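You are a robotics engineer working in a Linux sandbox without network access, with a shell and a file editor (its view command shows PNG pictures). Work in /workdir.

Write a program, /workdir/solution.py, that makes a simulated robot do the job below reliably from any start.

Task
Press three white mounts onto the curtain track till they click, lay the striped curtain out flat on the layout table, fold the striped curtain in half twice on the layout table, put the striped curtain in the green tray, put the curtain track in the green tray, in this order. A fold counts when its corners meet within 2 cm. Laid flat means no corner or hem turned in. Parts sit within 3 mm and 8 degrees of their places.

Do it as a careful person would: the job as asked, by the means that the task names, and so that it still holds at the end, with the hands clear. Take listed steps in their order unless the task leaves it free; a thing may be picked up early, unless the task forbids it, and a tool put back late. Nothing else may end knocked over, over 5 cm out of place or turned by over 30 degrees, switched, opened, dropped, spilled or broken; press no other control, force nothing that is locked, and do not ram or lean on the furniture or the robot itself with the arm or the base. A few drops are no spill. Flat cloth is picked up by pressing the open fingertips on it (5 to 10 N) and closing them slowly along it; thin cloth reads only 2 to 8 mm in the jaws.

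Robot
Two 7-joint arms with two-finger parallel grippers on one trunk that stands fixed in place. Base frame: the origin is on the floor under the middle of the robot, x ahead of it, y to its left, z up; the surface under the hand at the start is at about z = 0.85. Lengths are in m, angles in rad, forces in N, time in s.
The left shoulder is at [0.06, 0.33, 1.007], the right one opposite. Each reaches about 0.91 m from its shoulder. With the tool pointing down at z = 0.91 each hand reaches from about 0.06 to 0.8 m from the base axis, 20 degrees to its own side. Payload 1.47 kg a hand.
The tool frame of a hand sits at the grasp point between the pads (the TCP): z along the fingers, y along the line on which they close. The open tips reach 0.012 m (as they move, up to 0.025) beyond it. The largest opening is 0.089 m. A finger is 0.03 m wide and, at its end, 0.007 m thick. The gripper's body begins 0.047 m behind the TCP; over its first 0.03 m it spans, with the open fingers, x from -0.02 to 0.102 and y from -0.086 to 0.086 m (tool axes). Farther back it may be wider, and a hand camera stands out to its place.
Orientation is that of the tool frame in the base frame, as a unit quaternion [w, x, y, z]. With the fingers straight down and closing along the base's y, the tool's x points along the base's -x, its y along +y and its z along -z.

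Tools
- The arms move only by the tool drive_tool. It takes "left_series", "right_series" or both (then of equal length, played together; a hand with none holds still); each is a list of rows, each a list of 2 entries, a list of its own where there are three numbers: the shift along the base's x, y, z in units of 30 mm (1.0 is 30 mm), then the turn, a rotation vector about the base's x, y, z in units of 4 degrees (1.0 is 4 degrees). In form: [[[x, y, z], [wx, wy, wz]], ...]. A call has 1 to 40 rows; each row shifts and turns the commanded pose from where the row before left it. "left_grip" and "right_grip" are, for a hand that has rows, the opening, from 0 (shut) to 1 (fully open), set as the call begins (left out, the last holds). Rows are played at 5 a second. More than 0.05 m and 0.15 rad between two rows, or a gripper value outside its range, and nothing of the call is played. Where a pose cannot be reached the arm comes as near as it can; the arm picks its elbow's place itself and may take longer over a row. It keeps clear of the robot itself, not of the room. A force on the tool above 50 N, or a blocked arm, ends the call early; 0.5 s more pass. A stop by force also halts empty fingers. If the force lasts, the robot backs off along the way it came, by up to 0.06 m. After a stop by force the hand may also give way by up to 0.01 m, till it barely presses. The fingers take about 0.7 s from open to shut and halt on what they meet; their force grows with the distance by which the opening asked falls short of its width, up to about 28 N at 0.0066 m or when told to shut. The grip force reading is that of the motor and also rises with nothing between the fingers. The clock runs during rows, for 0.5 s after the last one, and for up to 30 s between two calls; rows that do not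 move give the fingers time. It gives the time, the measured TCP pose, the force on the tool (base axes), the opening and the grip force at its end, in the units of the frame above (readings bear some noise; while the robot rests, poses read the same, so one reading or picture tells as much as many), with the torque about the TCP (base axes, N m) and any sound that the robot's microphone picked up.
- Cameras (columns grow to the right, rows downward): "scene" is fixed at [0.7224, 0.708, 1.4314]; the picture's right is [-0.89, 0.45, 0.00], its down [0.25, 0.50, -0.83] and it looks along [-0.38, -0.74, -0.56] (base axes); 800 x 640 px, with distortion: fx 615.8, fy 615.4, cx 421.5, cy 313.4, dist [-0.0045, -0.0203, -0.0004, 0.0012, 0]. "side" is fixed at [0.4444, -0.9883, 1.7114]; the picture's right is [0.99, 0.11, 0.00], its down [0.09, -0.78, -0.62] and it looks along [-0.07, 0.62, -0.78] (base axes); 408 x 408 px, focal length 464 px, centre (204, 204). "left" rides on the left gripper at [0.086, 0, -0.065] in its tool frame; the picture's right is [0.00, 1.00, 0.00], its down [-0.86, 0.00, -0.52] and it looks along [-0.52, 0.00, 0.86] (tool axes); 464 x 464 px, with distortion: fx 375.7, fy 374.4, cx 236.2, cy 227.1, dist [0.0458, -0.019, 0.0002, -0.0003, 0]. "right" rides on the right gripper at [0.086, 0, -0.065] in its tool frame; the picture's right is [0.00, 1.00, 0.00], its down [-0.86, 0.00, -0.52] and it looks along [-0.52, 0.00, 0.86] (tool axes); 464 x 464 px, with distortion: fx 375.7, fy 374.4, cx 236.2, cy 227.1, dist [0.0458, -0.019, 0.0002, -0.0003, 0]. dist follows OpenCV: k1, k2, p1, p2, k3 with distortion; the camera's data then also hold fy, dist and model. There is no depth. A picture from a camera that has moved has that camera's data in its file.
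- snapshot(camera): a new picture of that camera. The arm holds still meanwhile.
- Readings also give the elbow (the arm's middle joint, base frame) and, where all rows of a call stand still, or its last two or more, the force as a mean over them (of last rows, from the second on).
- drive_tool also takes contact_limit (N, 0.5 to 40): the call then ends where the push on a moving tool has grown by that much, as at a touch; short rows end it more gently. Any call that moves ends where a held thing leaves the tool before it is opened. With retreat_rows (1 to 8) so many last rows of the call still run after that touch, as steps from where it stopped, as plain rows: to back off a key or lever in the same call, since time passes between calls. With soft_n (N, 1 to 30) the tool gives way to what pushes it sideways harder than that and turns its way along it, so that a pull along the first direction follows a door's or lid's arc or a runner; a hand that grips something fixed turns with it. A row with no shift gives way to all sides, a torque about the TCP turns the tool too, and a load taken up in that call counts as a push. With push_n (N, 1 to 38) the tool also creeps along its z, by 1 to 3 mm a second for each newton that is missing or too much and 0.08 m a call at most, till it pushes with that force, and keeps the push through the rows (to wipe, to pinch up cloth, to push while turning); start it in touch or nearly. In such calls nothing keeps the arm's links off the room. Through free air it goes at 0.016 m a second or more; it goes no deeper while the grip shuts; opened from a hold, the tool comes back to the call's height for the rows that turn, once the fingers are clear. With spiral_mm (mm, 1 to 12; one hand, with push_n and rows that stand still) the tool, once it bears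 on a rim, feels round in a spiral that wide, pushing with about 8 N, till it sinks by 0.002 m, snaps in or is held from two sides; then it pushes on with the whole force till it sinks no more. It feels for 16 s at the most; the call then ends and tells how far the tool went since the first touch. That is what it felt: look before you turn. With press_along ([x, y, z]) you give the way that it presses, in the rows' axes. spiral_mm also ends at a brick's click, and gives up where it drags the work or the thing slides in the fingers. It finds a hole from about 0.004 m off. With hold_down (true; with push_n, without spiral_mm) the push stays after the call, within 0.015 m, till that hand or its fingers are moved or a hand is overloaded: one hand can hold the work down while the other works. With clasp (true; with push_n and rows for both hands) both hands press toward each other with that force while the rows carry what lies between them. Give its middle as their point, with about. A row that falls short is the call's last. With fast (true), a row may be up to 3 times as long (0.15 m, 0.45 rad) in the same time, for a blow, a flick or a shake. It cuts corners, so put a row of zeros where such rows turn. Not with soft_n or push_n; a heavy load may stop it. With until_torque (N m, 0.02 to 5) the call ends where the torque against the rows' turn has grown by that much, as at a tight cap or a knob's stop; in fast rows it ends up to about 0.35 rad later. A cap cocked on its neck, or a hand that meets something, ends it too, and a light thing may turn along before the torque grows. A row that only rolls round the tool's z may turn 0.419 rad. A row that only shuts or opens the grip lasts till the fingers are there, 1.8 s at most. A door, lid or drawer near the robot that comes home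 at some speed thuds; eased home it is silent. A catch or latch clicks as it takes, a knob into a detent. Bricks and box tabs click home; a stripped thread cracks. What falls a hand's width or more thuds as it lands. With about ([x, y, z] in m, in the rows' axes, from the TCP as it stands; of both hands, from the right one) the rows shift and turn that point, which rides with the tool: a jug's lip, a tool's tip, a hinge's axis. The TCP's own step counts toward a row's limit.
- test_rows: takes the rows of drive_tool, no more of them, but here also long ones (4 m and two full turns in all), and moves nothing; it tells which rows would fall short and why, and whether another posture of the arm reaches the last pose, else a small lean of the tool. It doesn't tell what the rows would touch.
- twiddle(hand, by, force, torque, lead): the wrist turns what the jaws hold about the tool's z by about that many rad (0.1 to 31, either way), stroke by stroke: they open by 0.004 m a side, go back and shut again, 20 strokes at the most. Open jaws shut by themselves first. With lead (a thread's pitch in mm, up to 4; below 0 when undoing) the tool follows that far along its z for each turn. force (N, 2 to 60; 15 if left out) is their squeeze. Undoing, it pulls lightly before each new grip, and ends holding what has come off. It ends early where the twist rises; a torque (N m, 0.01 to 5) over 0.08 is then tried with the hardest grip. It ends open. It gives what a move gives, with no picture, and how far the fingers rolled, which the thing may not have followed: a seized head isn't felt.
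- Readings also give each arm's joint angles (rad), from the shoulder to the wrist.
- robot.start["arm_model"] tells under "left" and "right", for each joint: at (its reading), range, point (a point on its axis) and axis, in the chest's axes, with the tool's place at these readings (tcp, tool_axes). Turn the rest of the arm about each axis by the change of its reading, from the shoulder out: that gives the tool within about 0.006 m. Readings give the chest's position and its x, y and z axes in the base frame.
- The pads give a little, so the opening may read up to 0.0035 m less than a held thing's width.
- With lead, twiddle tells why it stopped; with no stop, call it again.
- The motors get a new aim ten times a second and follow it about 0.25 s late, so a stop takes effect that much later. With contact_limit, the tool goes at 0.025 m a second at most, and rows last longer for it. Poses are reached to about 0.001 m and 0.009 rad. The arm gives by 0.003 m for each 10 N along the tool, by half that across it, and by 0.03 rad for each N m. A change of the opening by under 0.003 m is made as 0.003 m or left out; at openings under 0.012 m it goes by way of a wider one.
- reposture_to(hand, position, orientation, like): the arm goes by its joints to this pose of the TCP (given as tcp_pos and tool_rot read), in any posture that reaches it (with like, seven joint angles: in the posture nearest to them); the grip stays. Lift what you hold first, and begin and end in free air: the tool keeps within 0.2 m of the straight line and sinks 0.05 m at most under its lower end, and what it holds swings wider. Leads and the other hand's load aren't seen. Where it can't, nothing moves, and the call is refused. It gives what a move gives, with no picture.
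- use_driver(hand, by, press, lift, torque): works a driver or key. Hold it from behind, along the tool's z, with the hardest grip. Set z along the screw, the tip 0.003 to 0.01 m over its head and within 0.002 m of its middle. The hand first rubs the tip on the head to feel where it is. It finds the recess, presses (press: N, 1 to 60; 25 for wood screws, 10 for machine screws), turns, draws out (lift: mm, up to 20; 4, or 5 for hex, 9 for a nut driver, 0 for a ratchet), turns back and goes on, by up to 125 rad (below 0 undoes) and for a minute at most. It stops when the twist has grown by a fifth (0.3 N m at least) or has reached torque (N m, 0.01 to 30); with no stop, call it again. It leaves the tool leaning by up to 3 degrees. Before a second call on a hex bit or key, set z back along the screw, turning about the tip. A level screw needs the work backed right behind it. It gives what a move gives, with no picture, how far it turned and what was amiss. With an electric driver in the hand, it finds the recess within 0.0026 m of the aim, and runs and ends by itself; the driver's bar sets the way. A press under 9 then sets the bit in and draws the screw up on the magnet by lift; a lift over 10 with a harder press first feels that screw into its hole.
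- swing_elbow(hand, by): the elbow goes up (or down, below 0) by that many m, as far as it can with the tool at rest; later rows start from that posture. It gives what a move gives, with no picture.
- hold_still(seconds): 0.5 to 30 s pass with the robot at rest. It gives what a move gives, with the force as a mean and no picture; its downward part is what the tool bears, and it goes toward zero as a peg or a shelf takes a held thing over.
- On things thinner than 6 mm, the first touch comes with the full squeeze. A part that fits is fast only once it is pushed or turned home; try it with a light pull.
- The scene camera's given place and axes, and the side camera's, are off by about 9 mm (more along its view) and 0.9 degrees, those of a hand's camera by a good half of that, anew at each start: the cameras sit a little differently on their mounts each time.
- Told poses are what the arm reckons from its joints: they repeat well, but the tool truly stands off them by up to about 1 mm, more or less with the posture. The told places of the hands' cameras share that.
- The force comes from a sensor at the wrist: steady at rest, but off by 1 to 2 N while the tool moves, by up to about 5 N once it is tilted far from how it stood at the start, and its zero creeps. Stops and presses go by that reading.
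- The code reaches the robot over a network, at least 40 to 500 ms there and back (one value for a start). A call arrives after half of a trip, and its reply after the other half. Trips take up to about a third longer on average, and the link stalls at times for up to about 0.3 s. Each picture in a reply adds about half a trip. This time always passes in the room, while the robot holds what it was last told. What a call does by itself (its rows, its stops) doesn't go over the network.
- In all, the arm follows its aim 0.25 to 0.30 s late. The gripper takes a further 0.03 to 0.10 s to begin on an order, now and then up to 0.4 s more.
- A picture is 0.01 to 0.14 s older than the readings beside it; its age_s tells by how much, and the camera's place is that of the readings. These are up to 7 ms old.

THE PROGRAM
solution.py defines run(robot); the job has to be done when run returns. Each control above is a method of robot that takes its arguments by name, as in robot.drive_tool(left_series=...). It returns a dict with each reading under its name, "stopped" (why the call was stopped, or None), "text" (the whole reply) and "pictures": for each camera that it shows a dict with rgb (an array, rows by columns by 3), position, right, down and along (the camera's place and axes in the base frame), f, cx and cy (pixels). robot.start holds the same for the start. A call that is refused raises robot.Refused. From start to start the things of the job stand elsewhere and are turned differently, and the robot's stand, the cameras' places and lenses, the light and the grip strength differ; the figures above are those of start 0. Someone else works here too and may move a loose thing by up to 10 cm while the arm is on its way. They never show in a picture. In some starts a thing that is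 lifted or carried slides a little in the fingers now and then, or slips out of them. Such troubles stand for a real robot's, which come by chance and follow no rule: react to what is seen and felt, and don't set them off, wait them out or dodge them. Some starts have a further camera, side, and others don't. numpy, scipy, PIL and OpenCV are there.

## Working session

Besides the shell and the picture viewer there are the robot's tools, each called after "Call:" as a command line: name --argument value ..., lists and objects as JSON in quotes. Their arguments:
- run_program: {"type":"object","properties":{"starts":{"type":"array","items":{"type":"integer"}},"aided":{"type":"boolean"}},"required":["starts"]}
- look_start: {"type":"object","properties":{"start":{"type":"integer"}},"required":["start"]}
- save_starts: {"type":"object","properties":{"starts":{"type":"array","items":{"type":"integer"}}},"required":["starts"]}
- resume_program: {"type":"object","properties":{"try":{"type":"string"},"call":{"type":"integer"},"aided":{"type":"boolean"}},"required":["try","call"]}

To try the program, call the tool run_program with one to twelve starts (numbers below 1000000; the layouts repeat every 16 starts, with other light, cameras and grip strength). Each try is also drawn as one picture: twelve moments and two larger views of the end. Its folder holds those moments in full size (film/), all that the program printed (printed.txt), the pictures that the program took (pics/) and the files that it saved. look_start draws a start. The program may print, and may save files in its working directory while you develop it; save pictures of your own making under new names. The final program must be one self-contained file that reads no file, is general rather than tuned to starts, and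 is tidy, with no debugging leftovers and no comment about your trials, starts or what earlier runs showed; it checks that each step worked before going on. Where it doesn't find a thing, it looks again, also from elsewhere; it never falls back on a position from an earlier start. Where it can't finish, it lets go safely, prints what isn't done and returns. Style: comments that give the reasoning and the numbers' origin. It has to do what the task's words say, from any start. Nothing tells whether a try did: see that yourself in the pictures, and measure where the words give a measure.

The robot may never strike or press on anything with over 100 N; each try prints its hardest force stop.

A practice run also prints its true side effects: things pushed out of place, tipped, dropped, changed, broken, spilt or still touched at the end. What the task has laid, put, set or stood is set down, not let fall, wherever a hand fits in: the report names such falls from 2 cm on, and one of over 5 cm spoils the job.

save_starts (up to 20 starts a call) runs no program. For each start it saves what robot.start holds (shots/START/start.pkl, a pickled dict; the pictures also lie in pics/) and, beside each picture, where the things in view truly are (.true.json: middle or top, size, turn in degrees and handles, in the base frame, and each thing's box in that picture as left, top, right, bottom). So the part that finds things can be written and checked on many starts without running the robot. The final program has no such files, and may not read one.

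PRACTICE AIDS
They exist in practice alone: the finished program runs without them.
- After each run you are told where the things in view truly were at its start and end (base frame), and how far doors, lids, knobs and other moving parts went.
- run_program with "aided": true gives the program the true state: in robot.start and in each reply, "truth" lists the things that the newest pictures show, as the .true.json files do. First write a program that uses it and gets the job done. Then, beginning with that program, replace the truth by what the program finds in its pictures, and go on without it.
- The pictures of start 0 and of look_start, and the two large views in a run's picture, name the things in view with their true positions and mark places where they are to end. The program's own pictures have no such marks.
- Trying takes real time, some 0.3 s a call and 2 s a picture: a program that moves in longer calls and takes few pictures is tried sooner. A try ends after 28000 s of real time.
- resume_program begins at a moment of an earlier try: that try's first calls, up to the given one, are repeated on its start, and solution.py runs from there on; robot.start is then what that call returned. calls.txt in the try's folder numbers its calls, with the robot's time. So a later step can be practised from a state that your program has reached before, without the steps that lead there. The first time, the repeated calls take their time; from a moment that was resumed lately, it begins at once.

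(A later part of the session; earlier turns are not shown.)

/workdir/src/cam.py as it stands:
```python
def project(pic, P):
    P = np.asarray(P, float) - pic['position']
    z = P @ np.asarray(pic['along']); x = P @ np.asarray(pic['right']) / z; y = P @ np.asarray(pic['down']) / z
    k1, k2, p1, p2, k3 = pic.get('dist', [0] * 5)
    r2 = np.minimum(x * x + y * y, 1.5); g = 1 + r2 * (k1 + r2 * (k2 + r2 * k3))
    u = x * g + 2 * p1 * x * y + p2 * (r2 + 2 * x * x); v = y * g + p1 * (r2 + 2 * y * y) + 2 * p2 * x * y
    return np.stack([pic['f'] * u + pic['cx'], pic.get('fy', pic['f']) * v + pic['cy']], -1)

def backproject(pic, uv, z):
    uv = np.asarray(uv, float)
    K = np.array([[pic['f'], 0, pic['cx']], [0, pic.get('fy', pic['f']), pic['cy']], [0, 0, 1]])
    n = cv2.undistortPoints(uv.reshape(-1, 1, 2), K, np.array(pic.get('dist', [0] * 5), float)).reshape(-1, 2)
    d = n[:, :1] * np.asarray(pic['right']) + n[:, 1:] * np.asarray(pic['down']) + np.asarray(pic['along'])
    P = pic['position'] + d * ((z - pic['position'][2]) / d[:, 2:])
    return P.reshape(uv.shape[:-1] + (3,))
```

```bash
cd /workdir; cat src/base1.py src/exp2.py
```

```text
import math, time, pickle, json, os
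_LOG = open('log.txt', 'w')
def print(*a):
    _LOG.write(' '.join(str(x) for x in a) + '\n'); _LOG.flush()
import numpy as np, cv2
from scipy.spatial.transform import Rotation as Rot

SHIFT_UNIT = 0.03
TURN_UNIT = math.radians(4)
DOWN = np.diag([-1.0, 1.0, -1.0])
SHOULDER = {'left': np.array([0.06, 0.33]), 'right': np.array([0.06, -0.33])}
SIDE = {'left': 1, 'right': -1}
TABLE = 0.85
PI = math.pi
rad = math.radians

def wrap(a): return (a + PI) % (2 * PI) - PI

def tool_rot(yaw, lean=(0, 0)):
    # lean: horizontal vector, direction the fingers point towards, length the angle
    return (Rot.from_rotvec([lean[1], -lean[0], 0]) * Rot.from_rotvec([0, 0, yaw])).as_matrix() @ DOWN

def azimuth(h, p):
    d = np.asarray(p[:2]) - SHOULDER[h]
    return math.atan2(d[1], d[0])

class Pose:
    def __init__(s, p, yaw, lean=(0, 0)):
        s.p = np.array(p, float); s.yaw = yaw; s.lean = np.array(lean, float)
    def R(s): return tool_rot(s.yaw, s.lean)
    def mix(s, o, t): return Pose(s.p + t * (o.p - s.p), s.yaw + t * (o.yaw - s.yaw), s.lean + t * (o.lean - s.lean))
    def at(s, p): return Pose(p, s.yaw, s.lean)
    def by(s, d): return Pose(s.p + d, s.yaw, s.lean)
    def z(s, z): return Pose([s.p[0], s.p[1], z], s.yaw, s.lean)

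def legal_yaw(h, p, yaw):
    az = azimuth(h, p)
    return az + SIDE[h] * ((SIDE[h] * (yaw - az)) % (2 * PI))

class Bot:
    def __init__(s, robot):
        s.r = robot; s.last = robot.start; s.truth = robot.start.get('truth'); s.n = 0
    def pos(s, h): return np.array(s.last[h + '_tcp_pos'], float)
    def rot(s, h):
        w, x, y, z = s.last[h + '_tool_rot']
        return Rot.from_quat([x, y, z, w]).as_matrix()
    def pose(s, h):
        R = s.rot(h); z = R[:, 2]
        n = math.hypot(z[0], z[1]); lean = z[:2] / max(n, 1e-9) * math.atan2(n, -z[2])
        F = tool_rot(0, lean).T @ R
        yaw = -math.atan2(F[1, 0], F[0, 0])
        guess = azimuth(h, s.pos(h)) + SIDE[h] * (s.last[h + '_joint angles'][6] + PI)
        return Pose(s.pos(h), guess + wrap(yaw - guess), lean)
    def call(s, name, **kw):
        t = time.time(); c = s.last.get('clock', 0)
        r = getattr(s.r, name)(**kw); s.n += 1
        if 'left_tcp_pos' in r: s.last = r
        if r.get('truth'): s.truth = r['truth']
        print(f'[{s.n} {name} real {time.time()-t:.1f} sim {s.last.get("clock",0)-c:.1f}]', r['stopped'] or '', *[l for l in r['text'].split('\n') if not l.startswith(('left', 'right', 'chest', 'clock', 'taken', 'stopped'))])
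        return r
    def move(s, paths, grips={}, step=0.045, turn=0.14, hold=0, **kw):
        paths = {h: (w if isinstance(w, list) else [w]) for h, w in paths.items()}
        cur = {h: s.pose(h) for h in paths}
        rows = {h: [] for h in paths}
        for k in range(len(next(iter(paths.values())))):
            n = 1
            for h in paths:
                g = paths[h][k] or cur[h]
                n = max(n, math.ceil(np.linalg.norm(g.p - cur[h].p) / step), math.ceil(math.hypot(g.yaw - cur[h].yaw, np.linalg.norm(g.lean - cur[h].lean)) / turn))
            for h in paths:
                g = paths[h][k] or cur[h]; a = cur[h]
                for i in range(1, n + 1):
                    b = cur[h].mix(g, i / n)
                    rows[h].append([((b.p - a.p) / SHIFT_UNIT).tolist(), (Rot.from_matrix(b.R() @ a.R().T).as_rotvec() / TURN_UNIT).tolist()]); a = b
                cur[h] = g
        for h in rows: rows[h] += [[[0, 0, 0], [0, 0, 0]]] * hold
        n = len(next(iter(rows.values())))
        for i in range(0, n, 40):
            r = s.call('drive_tool', **{h + '_series': rows[h][i:i + 40] for h in rows}, **{h + '_grip': g for h, g in grips.items()}, **kw)
            if r['stopped']: break
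        return r
    def show(s, *hs):
        L = s.last
        for h in hs or ('left', 'right'):
            P = s.pose(h)
            print('   ', h, L[h + '_tcp_pos'], 'yaw %.0f' % math.degrees(P.yaw), 'lean', np.degrees(P.lean).round(), 'F', L[h + '_contact_force'], 'w', L[h + '_grip_width'], 'gf', L[h + '_grip_force'], 'j7', L[h + '_joint angles'][6], 'elb', L[h + '_elbow'][2])
    def snap(s, cam):
        return s.call('snapshot', camera=cam)['pictures'][cam]
    def thing(s, name):
        return [t for t in s.truth if t['name'] == name]
    def cur(s):
        for t in s.thing('striped curtain'): print('   CURTAIN', t['own_corners'], 'top', t['top_z'], 'open', t['lies_open'])
def reach(h, P):
    z = P.R()[:, 2]; sh = np.append(SHOULDER[h], 1.007)
    d = P.p - 0.247 * z - sh; u = d - z * (d @ z); u /= np.linalg.norm(u)
    return 0.649 - np.linalg.norm(d - 0.076 * u)

def yaw_room(h, p, yaw):
    return PI - abs(wrap(yaw - azimuth(h, p) - PI))

def unit(a): return np.array([math.cos(a), math.sin(a)])
def P3(xy, z): return np.array([xy[0], xy[1], z])

PARK = {'left': Pose([0.33, 0.45, 1.1], PI), 'right': Pose([0.33, -0.45, 1.1], -PI)}
def goto(b, goals, grips={}, z=1.0):
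    up = {h: b.pose(h).z(max(b.pos(h)[2], z)) for h in goals}
    if any(b.pos(h)[2] < z - 0.01 for h in goals): b.move(up)
    over = {h: Pose(P3(g.p, max(g.p[2], z)), legal_yaw(h, g.p, g.yaw), g.lean) for h, g in goals.items()}
    b.move(over, grips, step=0.07, turn=0.28, fast=True, hold=1)
    if any(g.p[2] < z for g in goals.values()): b.move({h: over[h].z(g.p[2]) for h, g in goals.items()}, hold=1)
    for h in goals:
        if b.last[h + '_elbow'][2] < 1.17: b.call('swing_elbow', hand=h, by=0.2); b.show(h)

class View:
    def __init__(s, pic, z=0.852, res=0.0015, box=(0.1, 0.9, -0.5, 0.65)):
        s.res = res; s.x0, s.y0 = box[0], box[2]
        X, Y = np.meshgrid(np.arange(box[0], box[1], res), np.arange(box[2], box[3], res), indexing='ij')
        uv = project(pic, np.stack([X, Y, np.full_like(X, z)], -1)).astype(np.float32)
        im = cv2.GaussianBlur(pic['rgb'].astype(np.float32), (0, 0), 0.7) + 4
        ok = np.ones(im.shape[:2], np.uint8); ok[305:, :105] = 0; ok[305:, 360:] = 0
        a = np.log(im[..., 0] / im[..., 1]); b = np.log(im[..., 1] / im[..., 2])
        w = (a > 0.1) & (a < 0.36) & (b > 0.22) & (b < 0.6) & (ok > 0)
        a -= np.median(a[w]); b -= np.median(b[w])
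        f = lambda m: cv2.remap(m, uv[..., 0], uv[..., 1], cv2.INTER_LINEAR)
        s.a, s.b, s.ok, s.rgb = f(a), f(b), f(ok) > 0, f(pic['rgb'])
    def xy(s, m): return np.argwhere(m) * s.res + [s.x0, s.y0]
    def disc(s, d):
        n = int(round(d / s.res)) | 1
        return cv2.getStructuringElement(cv2.MORPH_ELLIPSE, (n, n))
    def close(s, m, d): return cv2.morphologyEx(m.astype(np.uint8), cv2.MORPH_CLOSE, s.disc(d)) > 0
    def open(s, m, d): return cv2.morphologyEx(m.astype(np.uint8), cv2.MORPH_OPEN, s.disc(d)) > 0
    def grow(s, m, d): return cv2.dilate(m.astype(np.uint8), s.disc(2 * d)) > 0
def biggest(m):
    n, lab, st, _ = cv2.connectedComponentsWithStats(m.astype(np.uint8))
    return lab == 1 + np.argmax(st[1:, 4]) if n > 1 else m
def cloth_masks(v):
    orange = v.open((v.a > 0.17) & (v.b > -0.08) & v.ok, 0.003)
    body = biggest(v.close(orange, 0.04))
    white = (v.b < -0.19) & (v.a < -0.09) & (v.a > -0.32) & v.ok
    tape = v.open(v.close(white, 0.004), 0.009) & v.grow(body, 0.03)
    return body | tape, tape

def look_cloth(b, c, h='left'):
    o = 'right' if h == 'left' else 'left'
    goto(b, {h: Pose([c[0] - 0.08, c[1], 1.25], PI, (0.54, 0)), o: PARK[o]}, {h: 1})
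    pic = b.snap(h); b.cur()
    v = View(pic); return v, *cloth_masks(v)

def pinch(b, goals, w=0.035, push=7):
    hs = list(goals)
    goto(b, {h: goals[h].z(0.94) for h in hs}, {h: w / 0.089 for h in hs}, z=0.97)
    b.move({h: Pose(P3(goals[h].p, 0.879), legal_yaw(h, goals[h].p, goals[h].yaw), goals[h].lean) for h in hs}, step=0.03); b.show(*hs)
    b.move({h: None for h in hs}, hold=2, push_n=push); b.show(*hs)
    r = b.move({h: None for h in hs}, {h: 0 for h in hs}, hold=0, push_n=push); b.show(*hs)
    return r

def release(b, hs, w=0.03):
    b.move({h: None for h in hs}, {h: w / 0.089 for h in hs})
    b.move({h: b.pose(h).by([0, 0, 0.09]) for h in hs})

def track_truth(b):
    t = b.thing('curtain track')[0]; return np.array(t['centre'][:2]), rad(t['yaw'])

def clearance(pts, obst):
    return np.linalg.norm(np.asarray(pts)[:, None] - obst[None], axis=2).min()

def move_track(b, to, ang_to, obst, mounted, hands=('left', 'right')):
    c, ang = track_truth(b); best = None
    for h in hands:
        for flip in (0, PI):
            a = ang + flip
            for off in ((-0.075, -0.038, 0.038, 0.075) if mounted else (-0.09, -0.06, -0.03, 0, 0.03, 0.06, 0.09)):
                for pitch in (0, -0.2, 0.2, -0.4, 0.4, -0.55, 0.55):
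                    g = Pose(P3(c + off * unit(a), 0.8785 + 0.012 * abs(pitch)), a, pitch * unit(a))
                    for a2 in (ang_to, ang_to + PI):
                        e = Pose(P3(to + off * unit(a2), g.p[2]), a2, pitch * unit(a2))
                        m = min(reach(h, g.z(0.93)), reach(h, e.z(0.93)))
                        room = min(yaw_room(h, g.p, a), yaw_room(h, e.p, a2))
                        n = unit(a + PI / 2)
                        cl = clearance([g.p[:2] + s * 0.026 * n for s in (-1, 1)], obst)
                        if m < 0.01 or room < 0.5: continue
                        cost = abs(off) * 10 + abs(pitch) + 0.1 * abs(legal_yaw(h, g.p, a) - legal_yaw(h, e.p, a2)) + 50 * max(0, 0.035 - cl)
                        if best is None or cost < best[0]: best = cost, h, g, e
    if best is None: return False
    _, h, g, e = best; o = 'right' if h == 'left' else 'left'
    print('TRACK', best[0], h, g.p, g.yaw, g.lean, e.p, e.yaw)
    goto(b, {h: g.z(0.96), o: PARK[o]}, {h: 1}); b.snap(h)
    b.move({h: b.pose(h).at(g.p)}, {h: 0.45}); b.move({h: None}, {h: 0}); b.show(h)
    e.yaw = legal_yaw(h, e.p, e.yaw)
    b.move({h: [b.pose(h).z(0.96), e.z(0.96), e.by([0, 0, 0.01])]}); b.snap(h)
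    b.move({h: e.by([0, 0, -0.01])}, contact_limit=4); b.show(h)
    release(b, [h], 0.045); b.snap(h)
    return True

def mounts_stage(b):
    tx, ty = b.thing('layout table')[0]['top'][:2]
    M = [np.array(t['centre'][:2]) for t in b.thing('track mount')]
    goto(b, {h: Pose([0.5, SIDE[h] * 0.16, 0.99], 0) for h in SIDE}); b.snap('left'); b.snap('right')
    goto(b, {h: Pose([0.52, SIDE[h] * 0.16, 0.99], PI) for h in SIDE}); b.snap('left'); b.snap('right')
    goto(b, {h: Pose([0.48, ty + 0.1 + SIDE[h] * 0.2, 1.25], PI, (0.54, 0)) for h in SIDE}); pl = b.snap('left'); b.snap('right'); b.snap('scene')
    v = View(pl); body, tape = cloth_masks(v); heap = v.xy(body)[::40]
    c, ang = track_truth(b)
    studs = lambda c, a: [c + k * 0.115 * unit(a) for k in (-1, 0, 1)]
    good = lambda c, a: all(reach(h, Pose(P3(s, 0.92), 0)) > 0.01 for s in studs(c, a) for h in SIDE)
    obst = np.vstack([heap] + M)
    if not good(c, ang):
        best = max(((min(0.07, clearance([np.array([x, y]) + t * unit(a) for t in np.linspace(-0.156, 0.156, 14)], obst)) - 0.01 * abs(x - 0.48), x, y, a) for x in np.arange(0.38, 0.6, 0.02) for y in np.arange(max(-0.1, ty - 0.1), 0.1, 0.02) for a in np.arange(0, PI, PI / 12) if good(np.array([x, y]), a) and y - 0.156 * abs(math.sin(a)) > ty - 0.21 and x - 0.156 * abs(math.cos(a)) > tx - 0.26))
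        print('ASSEMBLY', best)
        if not move_track(b, np.array(best[1:3]), best[3], obst, False): return
    err = [0, 0.0008, 0.0016]
    for k, m in enumerate(M):
        goto(b, PARK); b.snap('scene')
        m = min([np.array(t['centre'][:2]) for t in b.thing('track mount') if t['centre'][2] < 0.866] or [m], key=lambda q: np.linalg.norm(q - m))
        c, ang = track_truth(b); stud = studs(c, ang)[k]
        obst = np.vstack([heap] + M[k + 1:] + [c + t * unit(ang) for t in np.linspace(-0.156, 0.156, 30)])
        best = None
        for h in SIDE:
            for a in np.arange(0, 2 * PI, PI / 12):
                for pitch in (0, -0.2, 0.2, -0.35, 0.35, -0.5, 0.5):
                    g = Pose(P3(m, 0.868), a, pitch * unit(a)); g.p -= 0.011 * g.R()[:, 2]
                    if reach(h, g.by([0, 0, 0.05])) < 0.01 or yaw_room(h, m, a) < 0.5: continue
                    cl = clearance([m + s * 0.03 * unit(a + PI / 2) + t * unit(a) for s in (-1, 1) for t in (-0.012, 0.012)], obst)
                    cost = 2 * abs(pitch) + 50 * max(0, 0.03 - cl) - 0.1 * yaw_room(h, m, a) + np.linalg.norm(m - SHOULDER[h])
                    if best is None or cost < best[0]: best = cost, h, g, pitch
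        _, h, g, pitch = best; o = 'right' if h == 'left' else 'left'
        print('MOUNT', h, g.p, g.yaw, g.lean)
        goto(b, {h: g.by([0, 0, 0.05]), o: PARK[o]}, {h: 1}); b.snap(h)
        b.move({h: b.pose(h).at(g.p)}, {h: 0.55}); b.move({h: None}, {h: 0}); b.show(h); b.snap(h)
        g = b.pose(h)
        a2 = legal_yaw(h, stud, g.yaw - azimuth(h, m) + azimuth(h, stud))
        d = Rot.from_rotvec([0, 0, a2 - g.yaw]).apply(g.p - P3(m, 0.85))
        e = Pose(P3(stud, 0.862) + d + [err[k], 0, 0], a2, pitch * unit(a2))
        b.move({h: [g.by([0, 0, 0.06]), e.by([0, 0, 0.048]), e.by([0, 0, 0.03])]}, hold=1); b.snap(h); print(b.thing('track mount'))
        b.move({h: e.by([0, 0, 0.011])}, hold=1); b.show(h); print('target', e.p)
        r = b.move({h: e.by([0, 0, -0.012])}, contact_limit=25); b.show(h)
        b.snap(h); print(b.thing('track mount'), b.thing('curtain track'))
        release(b, [h], 0.05); b.snap(h); print(b.thing('track mount'), b.thing('curtain track'))
    b.snap('scene')
    move_track(b, np.array([tx + 0.2, ty - 0.33]), PI / 2, heap, True, ['right']) or move_track(b, np.array([tx - 0.05, ty - 0.18]), 0, heap, True, ['right'])
```

```bash
cd /workdir; cat src/exp3.py; cat dev/off.py dev/t6.py; cat mont.py
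```

```text
def corners(b): return np.array(b.thing('striped curtain')[0]['own_corners'])
def tape_ends(v, tape):
    T = v.xy(tape); c = T.mean(0); d = np.linalg.svd(T - c, full_matrices=False)[2][0]; d = d * np.sign(d[1])
    t = (T - c) @ d
    return T[t > t.max() - 0.025].mean(0), T[t < t.min() + 0.025].mean(0), d
def arc(a, e, height, lean, n=10):
    out = []
    for t in np.linspace(0, 1, n + 1)[1:]:
        s = (1 - math.cos(PI * t)) / 2
        P = a.mix(e, s); P.p[2] += height * math.sin(PI * t); out.append(P)
    return out
def tip_pose(xy, z, yaw, lean):
    P = Pose(P3(xy, z), yaw, lean); P.p -= 0.025 * P.R()[:, 2]; return P

def unfold(b, tx, ty):
    v, body, tape = look_cloth(b, (tx - 0.05, ty + 0.38)); L, R, d = tape_ends(v, tape)
    pinch(b, {'left': Pose(P3(R + [0, 0.006], 0), rad(90))})
    P = b.pose('left'); to = np.array([min(tx + 0.02, 0.48), max(ty - 0.18, -0.19), 0.905])
    b.move({'left': [P.z(0.905), P.at(to)]}, {'left': 0}, step=0.03); b.show('left'); b.cur()
    release(b, ['left'])
    v, body, tape = look_cloth(b, (tx - 0.05, to[1] + 0.18)); L, R, d = tape_ends(v, tape)
    pinch(b, {'left': Pose(P3(L, 0), math.atan2(d[1], d[0]) + PI)})
    P = b.pose('left')
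    b.move({'left': [P.z(0.895), Pose([0.53, P.p[1] + 0.17, 0.895], rad(270))]}, {'left': 0}, step=0.03); b.show('left'); b.cur()
    release(b, ['left'])

def lay(b, tx, ty, w):
    v, body, tape = look_cloth(b, (0.45, 0.1)); L, R, d = tape_ends(v, tape); a = math.atan2(d[1], d[0])
    pinch(b, {'left': Pose(P3(L, 0), a + PI), 'right': Pose(P3(R, 0), a)}, w)
    half = np.linalg.norm(L - R) / 2 - 0.01; yc = max(0, ty + 0.03); x0 = max(0.22, tx - 0.27)
    at = lambda x, z: {h: Pose([x, yc + SIDE[h] * half, z], SIDE[h] * rad(270)) for h in SIDE}
    b.move({h: [b.pose(h).z(0.93), at(x0 + 0.05, 1.22)[h]] for h in SIDE}, {h: 0 for h in SIDE}); b.show(); b.cur()
    b.move({h: b.pose(h).by([0, SIDE[h] * 0.05, 0]) for h in SIDE}, contact_limit=3); b.show()
    half = (b.pos('left')[1] - b.pos('right')[1]) / 2 - 0.002
    b.move(at(x0, 1.22), hold=3); b.snap('scene'); b.cur()
    b.move({h: [at(x0 + 0.26, 0.93)[h], at(x0 + 0.39, 0.89)[h], at(x0 + 0.40, 0.879)[h]] for h in SIDE}, step=0.03); b.show(); b.snap('scene'); b.cur()
    release(b, list(SIDE))
    look_cloth(b, (x0 + 0.24, yc))

def run(robot):
    b = Bot(robot); n = int(os.getcwd().split('start')[-1])
    k = {1: 0, 2: 1, 4: 2, 6: 3, 7: 4, 8: 5, 11: 6, 12: 7, 14: 8, 15: 9, 0: 10, 13: 11}[n % 16]
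    w1, d1, lean1 = [(0.025, 0.012, 0), (0.025, 0.012, 0.5), (0.025, 0.004, 0), (0.025, 0.004, 0.5), (0.04, 0.006, 0), (0.04, 0.006, 0.5)][k % 6]
    w2, d2, f2 = [(0.03, 0.005, 7), (0.03, 0.016, 7), (0.05, 0.005, 7), (0.05, 0.026, 7), (0.05, 0.012, 12), (0.03, 0.016, 14)][k // 2]
    print('VARIANT', w1, d1, lean1, '|', w2, d2, f2)
    tx, ty = b.thing('layout table')[0]['top'][:2]
    mounts_stage(b)
    print('CLOTH')
    unfold(b, tx, ty)
    print('LAY')
    lay(b, tx, ty, 0.03)
    print('FOLD1')
    C = corners(b)[:, :2]
    u = (C[3] - C[2]) / np.linalg.norm(C[3] - C[2]); a = math.atan2(u[1], u[0]); f = np.array([u[1], -u[0]])
    src = {'left': C[3] - 0.017 * u - d1 * f, 'right': C[2] + 0.017 * u - d1 * f}
    eat = d1 + w1 / 2
    dst = {'left': C[0] - 0.017 * u + eat * f * 0.5, 'right': C[1] + 0.017 * u + eat * f * 0.5}
    pinch(b, {'left': Pose(P3(src['left'], 0), a + PI), 'right': Pose(P3(src['right'], 0), a)}, w1); b.snap('left')
    paths = {h: arc(b.pose(h), tip_pose(dst[h], 0.858, b.pose(h).yaw, lean1 * f), 0.11, 0) for h in SIDE}
    b.move(paths, {h: 0 for h in SIDE}, step=0.03); b.show(); b.snap('left'); b.snap('scene'); b.cur()
    b.move({h: None for h in SIDE}, {h: 0.025 / 0.089 for h in SIDE})
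    b.move({h: b.pose(h).by(P3(-0.06 * math.tan(lean1) * f, 0.06)) for h in SIDE}, step=0.02)
    look_cloth(b, C.mean(0) - [0.08, 0])
    print('FOLD2')
    C2 = corners(b)[:, :2]
    src = (C2[0] + C2[3]) / 2 + 0.075 * f - d2 * u; dst = (C2[1] + C2[2]) / 2 + 0.075 * f + (d2 + w2 / 2) * 0.5 * u
    goto(b, PARK)
    pinch(b, {'right': Pose(P3(src, 0), a + PI / 2)}, w2, f2); b.snap('right')
    P = b.pose('right'); path = arc(P, tip_pose(dst, 0.862, P.yaw, 0.5 * u), 0.13, 0)
    b.move({'right': path[:5]}, {'right': 0}, step=0.03); b.show('right'); b.snap('scene'); b.snap('right'); b.cur()
    b.move({'right': path[5:]}, step=0.03); b.show('right'); b.snap('right'); b.cur()
    b.move({'right': None}, {'right': 0.025 / 0.089})
    b.move({'right': b.pose('right').by(P3(-0.03 * u, 0.06))}, step=0.02)
    look_cloth(b, C.mean(0) - [0.08, 0.08])
# offline helpers: load saved pictures as Picture objects
import sys, glob, os, json, re, pickle, time, ast
sys.path.insert(0, '/workdir')
for _f in sorted(glob.glob('/workdir/prog/*.py')): exec(compile(open(_f).read(), _f, 'exec'))
from tools import load, tag, highs
from mont import mont
def tool_of(d):
    r, dn, al = (np.array(d[k], float) for k in ('right', 'down', 'along'))
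    x = -0.857 * dn - 0.515 * al; z = -0.515 * dn + 0.857 * al
    p = d['position'] - 0.086 * x + 0.065 * z
    n = math.hypot(z[0], z[1]); lean = z[:2] / max(n, 1e-9) * math.atan2(n, -z[2])
    F = Pose(p, 0, lean).axes().T @ np.array([x, r, z]).T
    return Pose(p, -math.atan2(F[1, 0], F[0, 0]), lean)
def hand_of(f): return 'right' if 'right' in os.path.basename(f) else 'left'
def handpics(run): return [f for f in sorted(glob.glob(f'/workdir/runs/{run}/pics/*.png')) if re.search('left|right', os.path.basename(f))]
_cal = {}
def cal(run):
    p = f'/workdir/runs/{run}/cal.pkl'
    if not os.path.exists(p):
        shots = [(hand_of(f), Picture(load(f), tool_of(load(f)), OPEN)) for f in handpics(run)[:8]]
        pickle.dump(camera_errors(shots), open(p, 'wb'))
    return pickle.load(open(p, 'rb'))
def pic(f, opening=OPEN):
    run = f.split('/')[-3]; d = load(f); P = Picture(d, tool_of(d), opening, cal(run)[hand_of(f)]); P.rgb = d['rgb']; P.name = run[2:].replace('_start', '.') + ' ' + os.path.basename(f)[:5]
    return P
def plan_rgb(plan, pics, z):
    out = np.zeros(plan.seen.shape + (3,), np.uint8); best = np.full(plan.seen.shape, np.inf)
    for p in pics:
        uv = p.pixel(at_height(plan.xy, z)).astype(np.float32); off = norm(plan.xy - p.position[:2])
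        use = (cv2.remap(p.clear(), uv[..., 0], uv[..., 1], cv2.INTER_NEAREST) > 0) & (off < best); best[use] = off[use]
        out[use] = cv2.remap(p.rgb[..., ::-1].copy(), uv[..., 0], uv[..., 1], cv2.INTER_CUBIC)[use]
    return out
def px(plan, xy): return tuple(int(v) for v in np.round(plan.index(xy)[::-1]))
def flip(im): return np.ascontiguousarray(im[::-1, ::-1])
def truth(n):
    T = {}
    for f in glob.glob(f'/workdir/shots/{n % 16}/pics/*.true.json'):
        d = json.load(open(f)); d = d if isinstance(d, list) else d.get('things', d)
        for t in d: T[(t['name'], str(t.get('centre', t.get('top'))))] = t
    return list(T.values())
from off import *
def draw(c, p, half=(0.26, 0.3)):
    if not c.found: return np.zeros((260, 300, 3), np.uint8)
    plan = c.plan; im = plan_rgb(plan, p, 0.852)
    for m, col in ((c.body, (0, 255, 0)), (c.tape, (255, 0, 0)), (c.hem, (255, 0, 255))): cv2.drawContours(im, cv2.findContours(m.astype(np.uint8), cv2.RETR_LIST, 1)[0], -1, col, 1)
    for k in c.corners():
        cv2.circle(im, px(plan, k.xy), 9, (0, 255, 255) if k.tape is None else (255, 255, 0), 3)
        for e in k.edges: cv2.line(im, px(plan, k.xy), px(plan, k.xy + 0.05 * e), (0, 0, 0), 2)
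    for e in c.tape_ends() or []: cv2.circle(im, px(plan, e), 4, (0, 0, 255), -1)
    o = cv2.getRectSubPix(im, (int(half[1] * 2000), int(half[0] * 2000)), tuple(float(v) for v in px(plan, c.centre)))
    return tag(cv2.resize(flip(o), None, fx=0.53, fy=0.53, interpolation=cv2.INTER_AREA), p[0].name + ' flaw %.0f rag %.0f' % (c.flaw() * 1000, c.quadrangle()[1] * 1000))
if __name__ == '__main__':
    ims = []
    for n in sys.argv[1:]:
        run = f'005_start{n}'; H = highs(run); table = Table([pic(f) for f in H[:2]]); table.marks &= norm(table.plan.xy - [truth(int(n))[[t["name"] for t in truth(int(n))].index("layout table")]["top"][:2]]) < 0.1
        for f in H[3:7]:
            p = pic(f); t = time.time(); c = Cloth([p], p.position, table); ims.append(draw(c, [p]))
    print(time.time() - t); mont(ims, "/workdir/view/m.png", 4)
import sys, cv2, numpy as np, os
def mont(files, out, cols=4, size=None, label=True):
    ims=[cv2.imread(f) if isinstance(f,str) else f for f in files]
    if size: ims=[cv2.resize(i,(size,int(size*i.shape[0]/i.shape[1])),interpolation=cv2.INTER_AREA) for i in ims]
    h=max(i.shape[0] for i in ims); w=max(i.shape[1] for i in ims)
    cols=min(cols,len(ims)); rows=(len(ims)+cols-1)//cols
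    W=np.zeros((rows*h,cols*w,3),np.uint8)
    for k,i in enumerate(ims):
        y,x=(k//cols)*h,(k%cols)*w
        W[y:y+i.shape[0],x:x+i.shape[1]]=i
        if label and isinstance(files[k],str):
            t=os.path.basename(files[k])[:-4]
            cv2.putText(W,t,(x+3,y+14),0,0.45,(0,0,0),3); cv2.putText(W,t,(x+3,y+14),0,0.45,(255,255,0),1)
    cv2.imwrite(out,W)
if __name__=='__main__':
    mont(sys.argv[4:],sys.argv[1],int(sys.argv[2]),int(sys.argv[3]) or None)
```

View /workdir/start0/pics/000_scene.png

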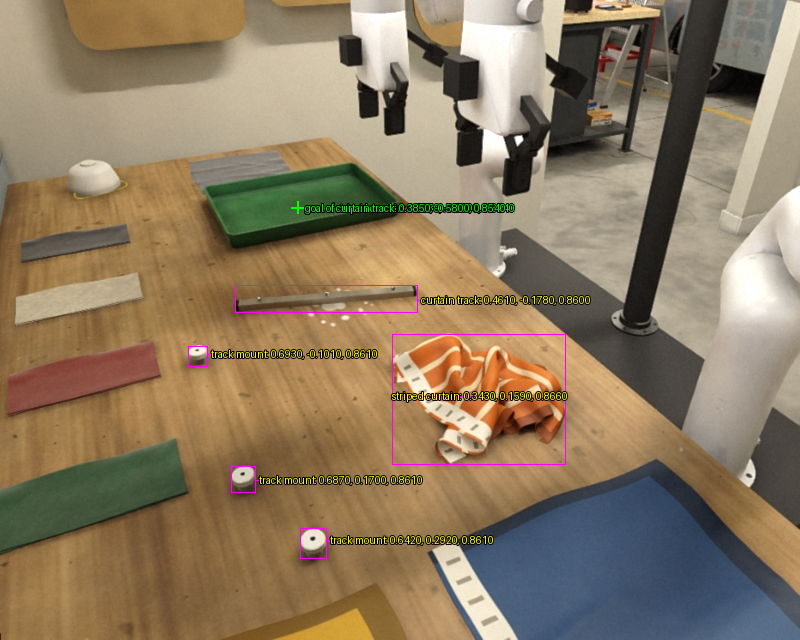

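```bash
cd /workdir; cat tools.py; ls runs/005_start1 runs/005_start1/pics | head -60; sed -n 1,140p runs/005_start1/log.txt | cut -c1-220
```

```text
import json, cv2, numpy as np, glob, os, sys
exec(open('/workdir/src/cam.py').read())
def load(f):
    d=json.load(open(f[:-4]+'.json')); d={k:(np.array(v) if isinstance(v,list) else v) for k,v in d.items()}
    d['rgb']=cv2.imread(f)[...,::-1].copy(); return d
def ortho(pic,x0,x1,y0,y1,res=0.001,z=0.852,grid=0.05):
    # up = +x, left = +y
    xs=np.arange(x1,x0,-res); ys=np.arange(y1,y0,-res)
    X,Y=np.meshgrid(xs,ys,indexing='ij')
    uv=project(pic,np.stack([X,Y,np.full_like(X,z)],-1)).astype(np.float32)
    im=cv2.remap(pic['rgb'][...,::-1].copy(),uv[...,0],uv[...,1],cv2.INTER_CUBIC)
    if grid:
        for x in np.arange(np.ceil(x0/grid)*grid,x1,grid):
            r=int((x1-x)/res); cv2.putText(im,'%.2f'%x,(0,r),0,0.4,(255,255,0),1)
            for y in np.arange(np.ceil(y0/grid)*grid,y1,grid):
                c=int((y1-y)/res); cv2.drawMarker(im,(c,r),(255,255,0),0,5)
        for y in np.arange(np.ceil(y0/grid)*grid,y1,grid):
            cv2.putText(im,'%.2f'%y,(int((y1-y)/res)-14,10),0,0.4,(255,255,0),1)
    return im
def highs(run, zmin=1.25):
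    return [f for f in sorted(glob.glob(f'/workdir/runs/{run}/pics/*.png')) if ('left' in f or 'right' in f) and not os.path.basename(f).startswith('000') and json.load(open(f[:-4]+'.json'))['position'][2]>zmin and json.load(open(f[:-4]+'.json'))['along'][2]<-0.95]
def tag(im,t):
    cv2.putText(im,t,(3,14),0,0.45,(0,0,0),3); cv2.putText(im,t,(3,14),0,0.45,(255,255,0),1); return im
runs/005_start1:
cal.npy
cal.pkl
calls.txt
film
film.png
log.txt
pics
printed.txt
solution.py

runs/005_start1/pics:
000_left.json
000_left.png
000_right.json
000_right.png
000_scene.json
000_scene.png
000_side.json
000_side.png
003_left.json
003_left.png
004_right.json
004_right.png
009_left.json
009_left.png
010_right.json
010_right.png
013_left.json
013_left.png
015_right.json
015_right.png
016_scene.json
016_scene.png
019_left.json
019_left.png
024_left.json
024_left.png
029_left.json
029_left.png
033_scene.json
033_scene.png
038_left.json
038_left.png
041_left.json
041_left.png
044_left.json
044_left.png
047_left.json
047_left.png
051_left.json
051_left.png
055_scene.json
055_scene.png
058_left.json
058_left.png
062_left.json
062_left.png
064_left.json
064_left.png
VARIANT 0.025 0.012 0 | 0.03 0.005 7
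[1 drive_tool real 3.1 sim 2.1] 
[2 drive_tool real 1.6 sim 1.1] 
[3 snapshot real 1.4 sim 0.0] 
[4 snapshot real 1.4 sim 0.0] 
[5 drive_tool real 1.2 sim 1.8] 
[6 drive_tool real 3.8 sim 3.3] 
[7 drive_tool real 2.7 sim 1.2] 
[8 snapshot real 1.3 sim 0.0] 
[9 snapshot real 1.5 sim 0.0] 
[10 drive_tool real 1.4 sim 1.8] 
[11 drive_tool real 2.1 sim 1.9] 
[12 snapshot real 1.4 sim 0.0] 
[13 snapshot real 2.2 sim 0.0] 
[14 snapshot real 2.3 sim 0.0] 
ASSEMBLY (np.float64(0.07), np.float64(0.4800000000000001), np.float64(0.08000000000000004), np.float64(2.8797932657906435))
TRACK 0.13439035240356328 left [0.598  0.     0.8785] -2.059488517353309 [-0. -0.] [0.48   0.08   0.8785] 2.8797932657906435
[15 drive_tool real 3.6 sim 3.8] 
[16 drive_tool real 1.8 sim 1.2] 
[17 snapshot real 1.4 sim 0.0] 
[18 drive_tool real 3.4 sim 2.1] 
[19 drive_tool real 3.1 sim 1.4] 
    left [0.5984, 0.0007, 0.8788] yaw 242 lean [-0.  0.] F [-0.3, 0.3, 0.1] w 0.0181 gf 27.5 j7 1.229 elb 1.166
[20 drive_tool real 6.7 sim 3.5] 
[21 snapshot real 1.2 sim 0.0] 
[22 drive_tool real 3.8 sim 2.0] stopped in row 1 (left hand): the force on the tool changed by as much as was asked; the commanded pose now lies on the row's line, as far along as the tool got
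    left [0.4803, 0.0798, 0.879] yaw 165 lean [-0. -0.] F [0.2, 0.1, -0.3] w 0.0181 gf 27.5 j7 -0.002 elb 1.2739
[23 drive_tool real 1.6 sim 1.2] 
[24 drive_tool real 1.5 sim 1.3] 
[25 snapshot real 1.3 sim 0.0] 
[26 drive_tool real 1.6 sim 1.4] 
[27 drive_tool real 5.5 sim 3.0] 
[28 snapshot real 2.3 sim 0.0] 
MOUNT left [0.696 0.197 0.879] 2.8797932657906435 [-0.  0.]
[29 drive_tool real 4.0 sim 3.1] 
[30 drive_tool real 3.4 sim 2.2] 
[31 swing_elbow real 3.4 sim 1.5] 
    left [0.6958, 0.198, 0.9302] yaw 165 lean [-0.  0.] F [0.2, -0.1, 0.1] w 0.0884 gf 0.1 j7 0.14 elb 1.1929
[32 snapshot real 1.5 sim 0.0] 
[33 drive_tool real 1.9 sim 1.7] 
[34 drive_tool real 2.1 sim 1.4] 
    left [0.696, 0.1972, 0.8787] yaw 165 lean [-0.  0.] F [0.1, 0.1, 0.3] w 0.0256 gf 27.9 j7 0.236 elb 1.1729
[35 snapshot real 1.6 sim 0.0] 
[36 drive_tool real 4.4 sim 3.0] 
[37 snapshot real 2.4 sim 0.0] 
[{'name': 'track mount', 'centre': [0.591, 0.049, 0.903], 'size': [0.026, 0.026, 0.022], 'yaw': -99.0, 'tilt': 0, 'foot_top_z': [0.892, 0.914]}, {'name': 'track mount', 'centre': [0.638, 0.317, 0.861], 'size': [0.026, 0.
[38 drive_tool real 2.1 sim 1.7] 
    left [0.591, 0.0512, 0.9023] yaw 149 lean [ 0. -0.] F [0.2, 0.2, -0.1] w 0.0256 gf 28.1 j7 0.323 elb 1.2069
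target [0.59113649 0.05042809 0.8907    ]
[39 drive_tool real 3.1 sim 1.7]  heard: snap
    left [0.5925, 0.0497, 0.8905] yaw 149 lean [ 1. -0.] F [-3.9, 4.5, 19.1] w 0.0256 gf 27.9 j7 0.316 elb 1.2039
[40 snapshot real 1.5 sim 0.0] 
[{'name': 'track mount', 'centre': [0.593, 0.05, 0.873], 'size': [0.026, 0.026, 0.022], 'yaw': -99.0, 'tilt': 0, 'foot_top_z': [0.862, 0.884]}, {'name': 'track mount', 'centre': [0.638, 0.317, 0.861], 'size': [0.026, 0.0
[41 drive_tool real 3.6 sim 2.4] 
[42 drive_tool real 2.9 sim 1.2] 
[43 snapshot real 1.5 sim 0.0] 
[{'name': 'track mount', 'centre': [0.593, 0.05, 0.873], 'size': [0.026, 0.026, 0.022], 'yaw': -99.0, 'tilt': 0, 'foot_top_z': [0.862, 0.884]}, {'name': 'track mount', 'centre': [0.638, 0.317, 0.861], 'size': [0.026, 0.0
[44 drive_tool real 1.4 sim 1.5] 
[45 drive_tool real 4.2 sim 2.5] 
[46 snapshot real 3.4 sim 0.0] 
MOUNT left [0.638 0.317 0.879] 3.926990816987241 [-0. -0.]
[47 drive_tool real 3.4 sim 2.6] 
[48 drive_tool real 1.9 sim 1.4] 
[49 snapshot real 1.3 sim 0.0] 
[50 drive_tool real 1.5 sim 1.5] 
[51 drive_tool real 2.6 sim 1.2] 
    left [0.6383, 0.3162, 0.8801] yaw 225 lean [-0. -0.] F [0.0, 0.0, 0.0] w 0.0256 gf 28.1 j7 1.148 elb 1.2241
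[52 snapshot real 1.7 sim 0.0] 
[53 drive_tool real 5.7 sim 3.4] 
[54 snapshot real 1.4 sim 0.0] 
[{'name': 'track mount', 'centre': [0.593, 0.05, 0.873], 'size': [0.026, 0.026, 0.022], 'yaw': -99.0, 'tilt': 0, 'foot_top_z': [0.862, 0.884]}, {'name': 'track mount', 'centre': [0.483, 0.079, 0.903], 'size': [0.026, 0.0
[55 drive_tool real 1.8 sim 1.5] 
    left [0.4828, 0.078, 0.9022] yaw 196 lean [-0. -0.] F [0.1, 0.2, -0.1] w 0.0256 gf 27.3 j7 1.117 elb 1.272
target [0.48266783 0.07815588 0.8921    ]
[56 drive_tool real 5.2 sim 2.1] stopped in row 1 (left hand): the force on the tool changed by as much as was asked; the commanded pose now lies on the row's line, as far along as the tool got
    left [0.4872, 0.078, 0.8905] yaw 196 lean [ 1. -0.] F [-0.1, 0.0, -0.1] w 0.026 gf 28.5 j7 1.141 elb 1.2679
[57 snapshot real 1.4 sim 0.0] 
[{'name': 'track mount', 'centre': [0.594, 0.048, 0.873], 'size': [0.026, 0.026, 0.022], 'yaw': -100.0, 'tilt': 0, 'foot_top_z': [0.862, 0.884]}, {'name': 'track mount', 'centre': [0.485, 0.078, 0.877], 'size': [0.026, 0
[58 drive_tool real 1.9 sim 1.5] 
[59 drive_tool real 1.6 sim 1.3] 
[60 snapshot real 1.3 sim 0.0] 
[{'name': 'track mount', 'centre': [0.594, 0.048, 0.873], 'size': [0.026, 0.026, 0.022], 'yaw': -100.0, 'tilt': 0, 'foot_top_z': [0.862, 0.884]}, {'name': 'track mount', 'centre': [0.483, 0.078, 0.874], 'size': [0.026, 0
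[61 drive_tool real 2.4 sim 1.6] 
[62 drive_tool real 3.4 sim 2.6] 
[63 swing_elbow real 2.2 sim 1.9] 
    left [0.3299, 0.4494, 1.0999] yaw 180 lean [-0.  0.] F [0.3, 0.1, 0.0] w 0.05 gf 0.1 j7 -0.183 elb 1.269
[64 snapshot real 2.9 sim 0.0] 
MOUNT left [0.628 0.263 0.879] 3.141592653589793 [-0.  0.]
[65 drive_tool real 2.9 sim 2.9] 
[66 drive_tool real 1.8 sim 1.4] 
[67 snapshot real 1.2 sim 0.0] 
[68 drive_tool real 1.4 sim 1.5] 
[69 drive_tool real 2.7 sim 1.4] 
    left [0.628, 0.2631, 0.8794] yaw 180 lean [0. 0.] F [-0.1, 0.0, 0.2] w 0.0252 gf 27.6 j7 0.075 elb 1.252
[70 snapshot real 1.2 sim 0.0] 
[71 drive_tool real 3.8 sim 2.5] stopped in row 6 (left hand): the held thing left the tool; the commanded pose is now the measured one
[72 snapshot real 1.3 sim 0.0] 
[{'name': 'track mount', 'centre': [0.594, 0.048, 0.873], 'size': [0.026, 0.026, 0.022], 'yaw': -100.0, 'tilt': 0, 'foot_top_z': [0.862, 0.884]}, {'name': 'track mount', 'centre': [0.483, 0.078, 0.874], 'size': [0.026, 0
[73 drive_tool real 2.4 sim 2.2] 
    left [0.3726, 0.1079, 0.9026] yaw 152 lean [0. 0.] F [0.2, 0.0, 0.0] w 0.0 gf 20.1 j7 0.106 elb 1.3039
target [0.37356662 0.10785187 0.8914    ]
[74 drive_tool real 4.5 sim 2.1] stopped in row 1 (left hand): the force on the tool changed by as much as was asked; the commanded pose now lies on the row's line, as far along as the tool got
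    left [0.3783, 0.1046, 0.8944] yaw 151 lean [ 1. -1.] F [-0.7, 0.9, 1.8] w 0.0 gf 19.4 j7 0.096 elb 1.3049
[75 snapshot real 1.5 sim 0.0] 
[{'name': 'track mount', 'centre': [0.599, 0.047, 0.873], 'size': [0.026, 0.026, 0.022], 'yaw': -99.0, 'tilt': 0, 'foot_top_z': [0.862, 0.884]}, {'name': 'track mount', 'centre': [0.488, 0.076, 0.874], 'size': [0.026, 0.
[76 drive_tool real 2.5 sim 1.9] 
[77 drive_tool real 1.5 sim 1.2] 
[78 snapshot real 2.1 sim 0.0] 
[{'name': 'track mount', 'centre': [0.596, 0.045, 0.873], 'size': [0.026, 0.026, 0.022], 'yaw': -97.0, 'tilt': 0, 'foot_top_z': [0.862, 0.884]}, {'name': 'track mount', 'centre': [0.484, 0.07, 0.874], 'size': [0.026, 0.0
[79 snapshot real 2.1 sim 0.0] 
TRACK 0.5143903524035633 right [0.52102606 0.06245186 0.8785    ] 2.91469985083053 [-0.  0.] [ 0.69   -0.418   0.8785] 1.5707963267948966
[80 drive_tool real 1.4 sim 1.8] 
[81 drive_tool real 3.6 sim 2.7] 
[82 drive_tool real 1.7 sim 1.4] 
[83 snapshot real 2.0 sim 0.0] 
[84 drive_tool real 1.6 sim 1.5] 
[85 drive_tool real 2.2 sim 1.4] 
    right [0.5211, 0.0616, 0.878] yaw -193 lean [ 0. -0.] F [0.2, -0.1, 0.3] w 0.0181 gf 27.9 j7 0.864 elb 1.232
[86 drive_tool real 8.9 sim 4.0] 
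[87 snapshot real 3.1 sim 0.0] 
[88 drive_tool real 3.1 sim 1.9] stopped in row 1 (right hand): the force on the tool changed by as much as was asked; the commanded pose now lies on the row's line, as far along as the tool got
    right [0.6895, -0.4184, 0.883] yaw -270 lean [0. 0.] F [0.6, -0.1, 0.5] w 0.0181 gf 27.9 j7 1.227 elb 1.2001
[89 drive_tool real 2.0 sim 1.4] 
[90 drive_tool real 1.3 sim 1.2] 
[91 snapshot real 1.3 sim 0.0] 
CLOTH
[92 drive_tool real 1.6 sim 1.5] 
[93 drive_tool real 5.5 sim 2.9] 
[94 snapshot real 1.4 sim 0.0] 
   CURTAIN [[0.405, 0.436, 0.851], [0.309, 0.327, 0.851], [0.538, 0.25, 0.851], [0.475, 0.412, 0.854]] top 0.909 open 0.27
[95 drive_tool real 3.1 sim 2.7] 
[96 drive_tool real 2.0 sim 1.1] 
[97 drive_tool real 4.2 sim 1.4] 
    left [0.5177, 0.2148, 0.878] yaw 90 lean [-0.  0.] F [0.2, -0.2, -0.1] w 0.0349 gf 0.0 j7 -1.361 elb 1.2909
[98 drive_tool real 6.3 sim 1.4] 
    left [0.5182, 0.2146, 0.8761] yaw 90 lean [-0.  0.] F [-1.0, -0.1, 8.2] w 0.0353 gf 1.3 j7 -1.365 elb 1.2911
[99 drive_tool real 9.0 sim 1.4] 
    left [0.5187, 0.2145, 0.8764] yaw 90 lean [0. 0.] F [-0.2, -0.1, 6.4] w 0.0036 gf 28.1 j7 -1.363 elb 1.2911
[100 drive_tool real 34.1 sim 3.8] 
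    left [0.4787, -0.1891, 0.9009] yaw 90 lean [ 0. -0.] F [0.5, -0.2, 0.1] w 0.0036 gf 27.8 j7 -0.7 elb 1.1809
```

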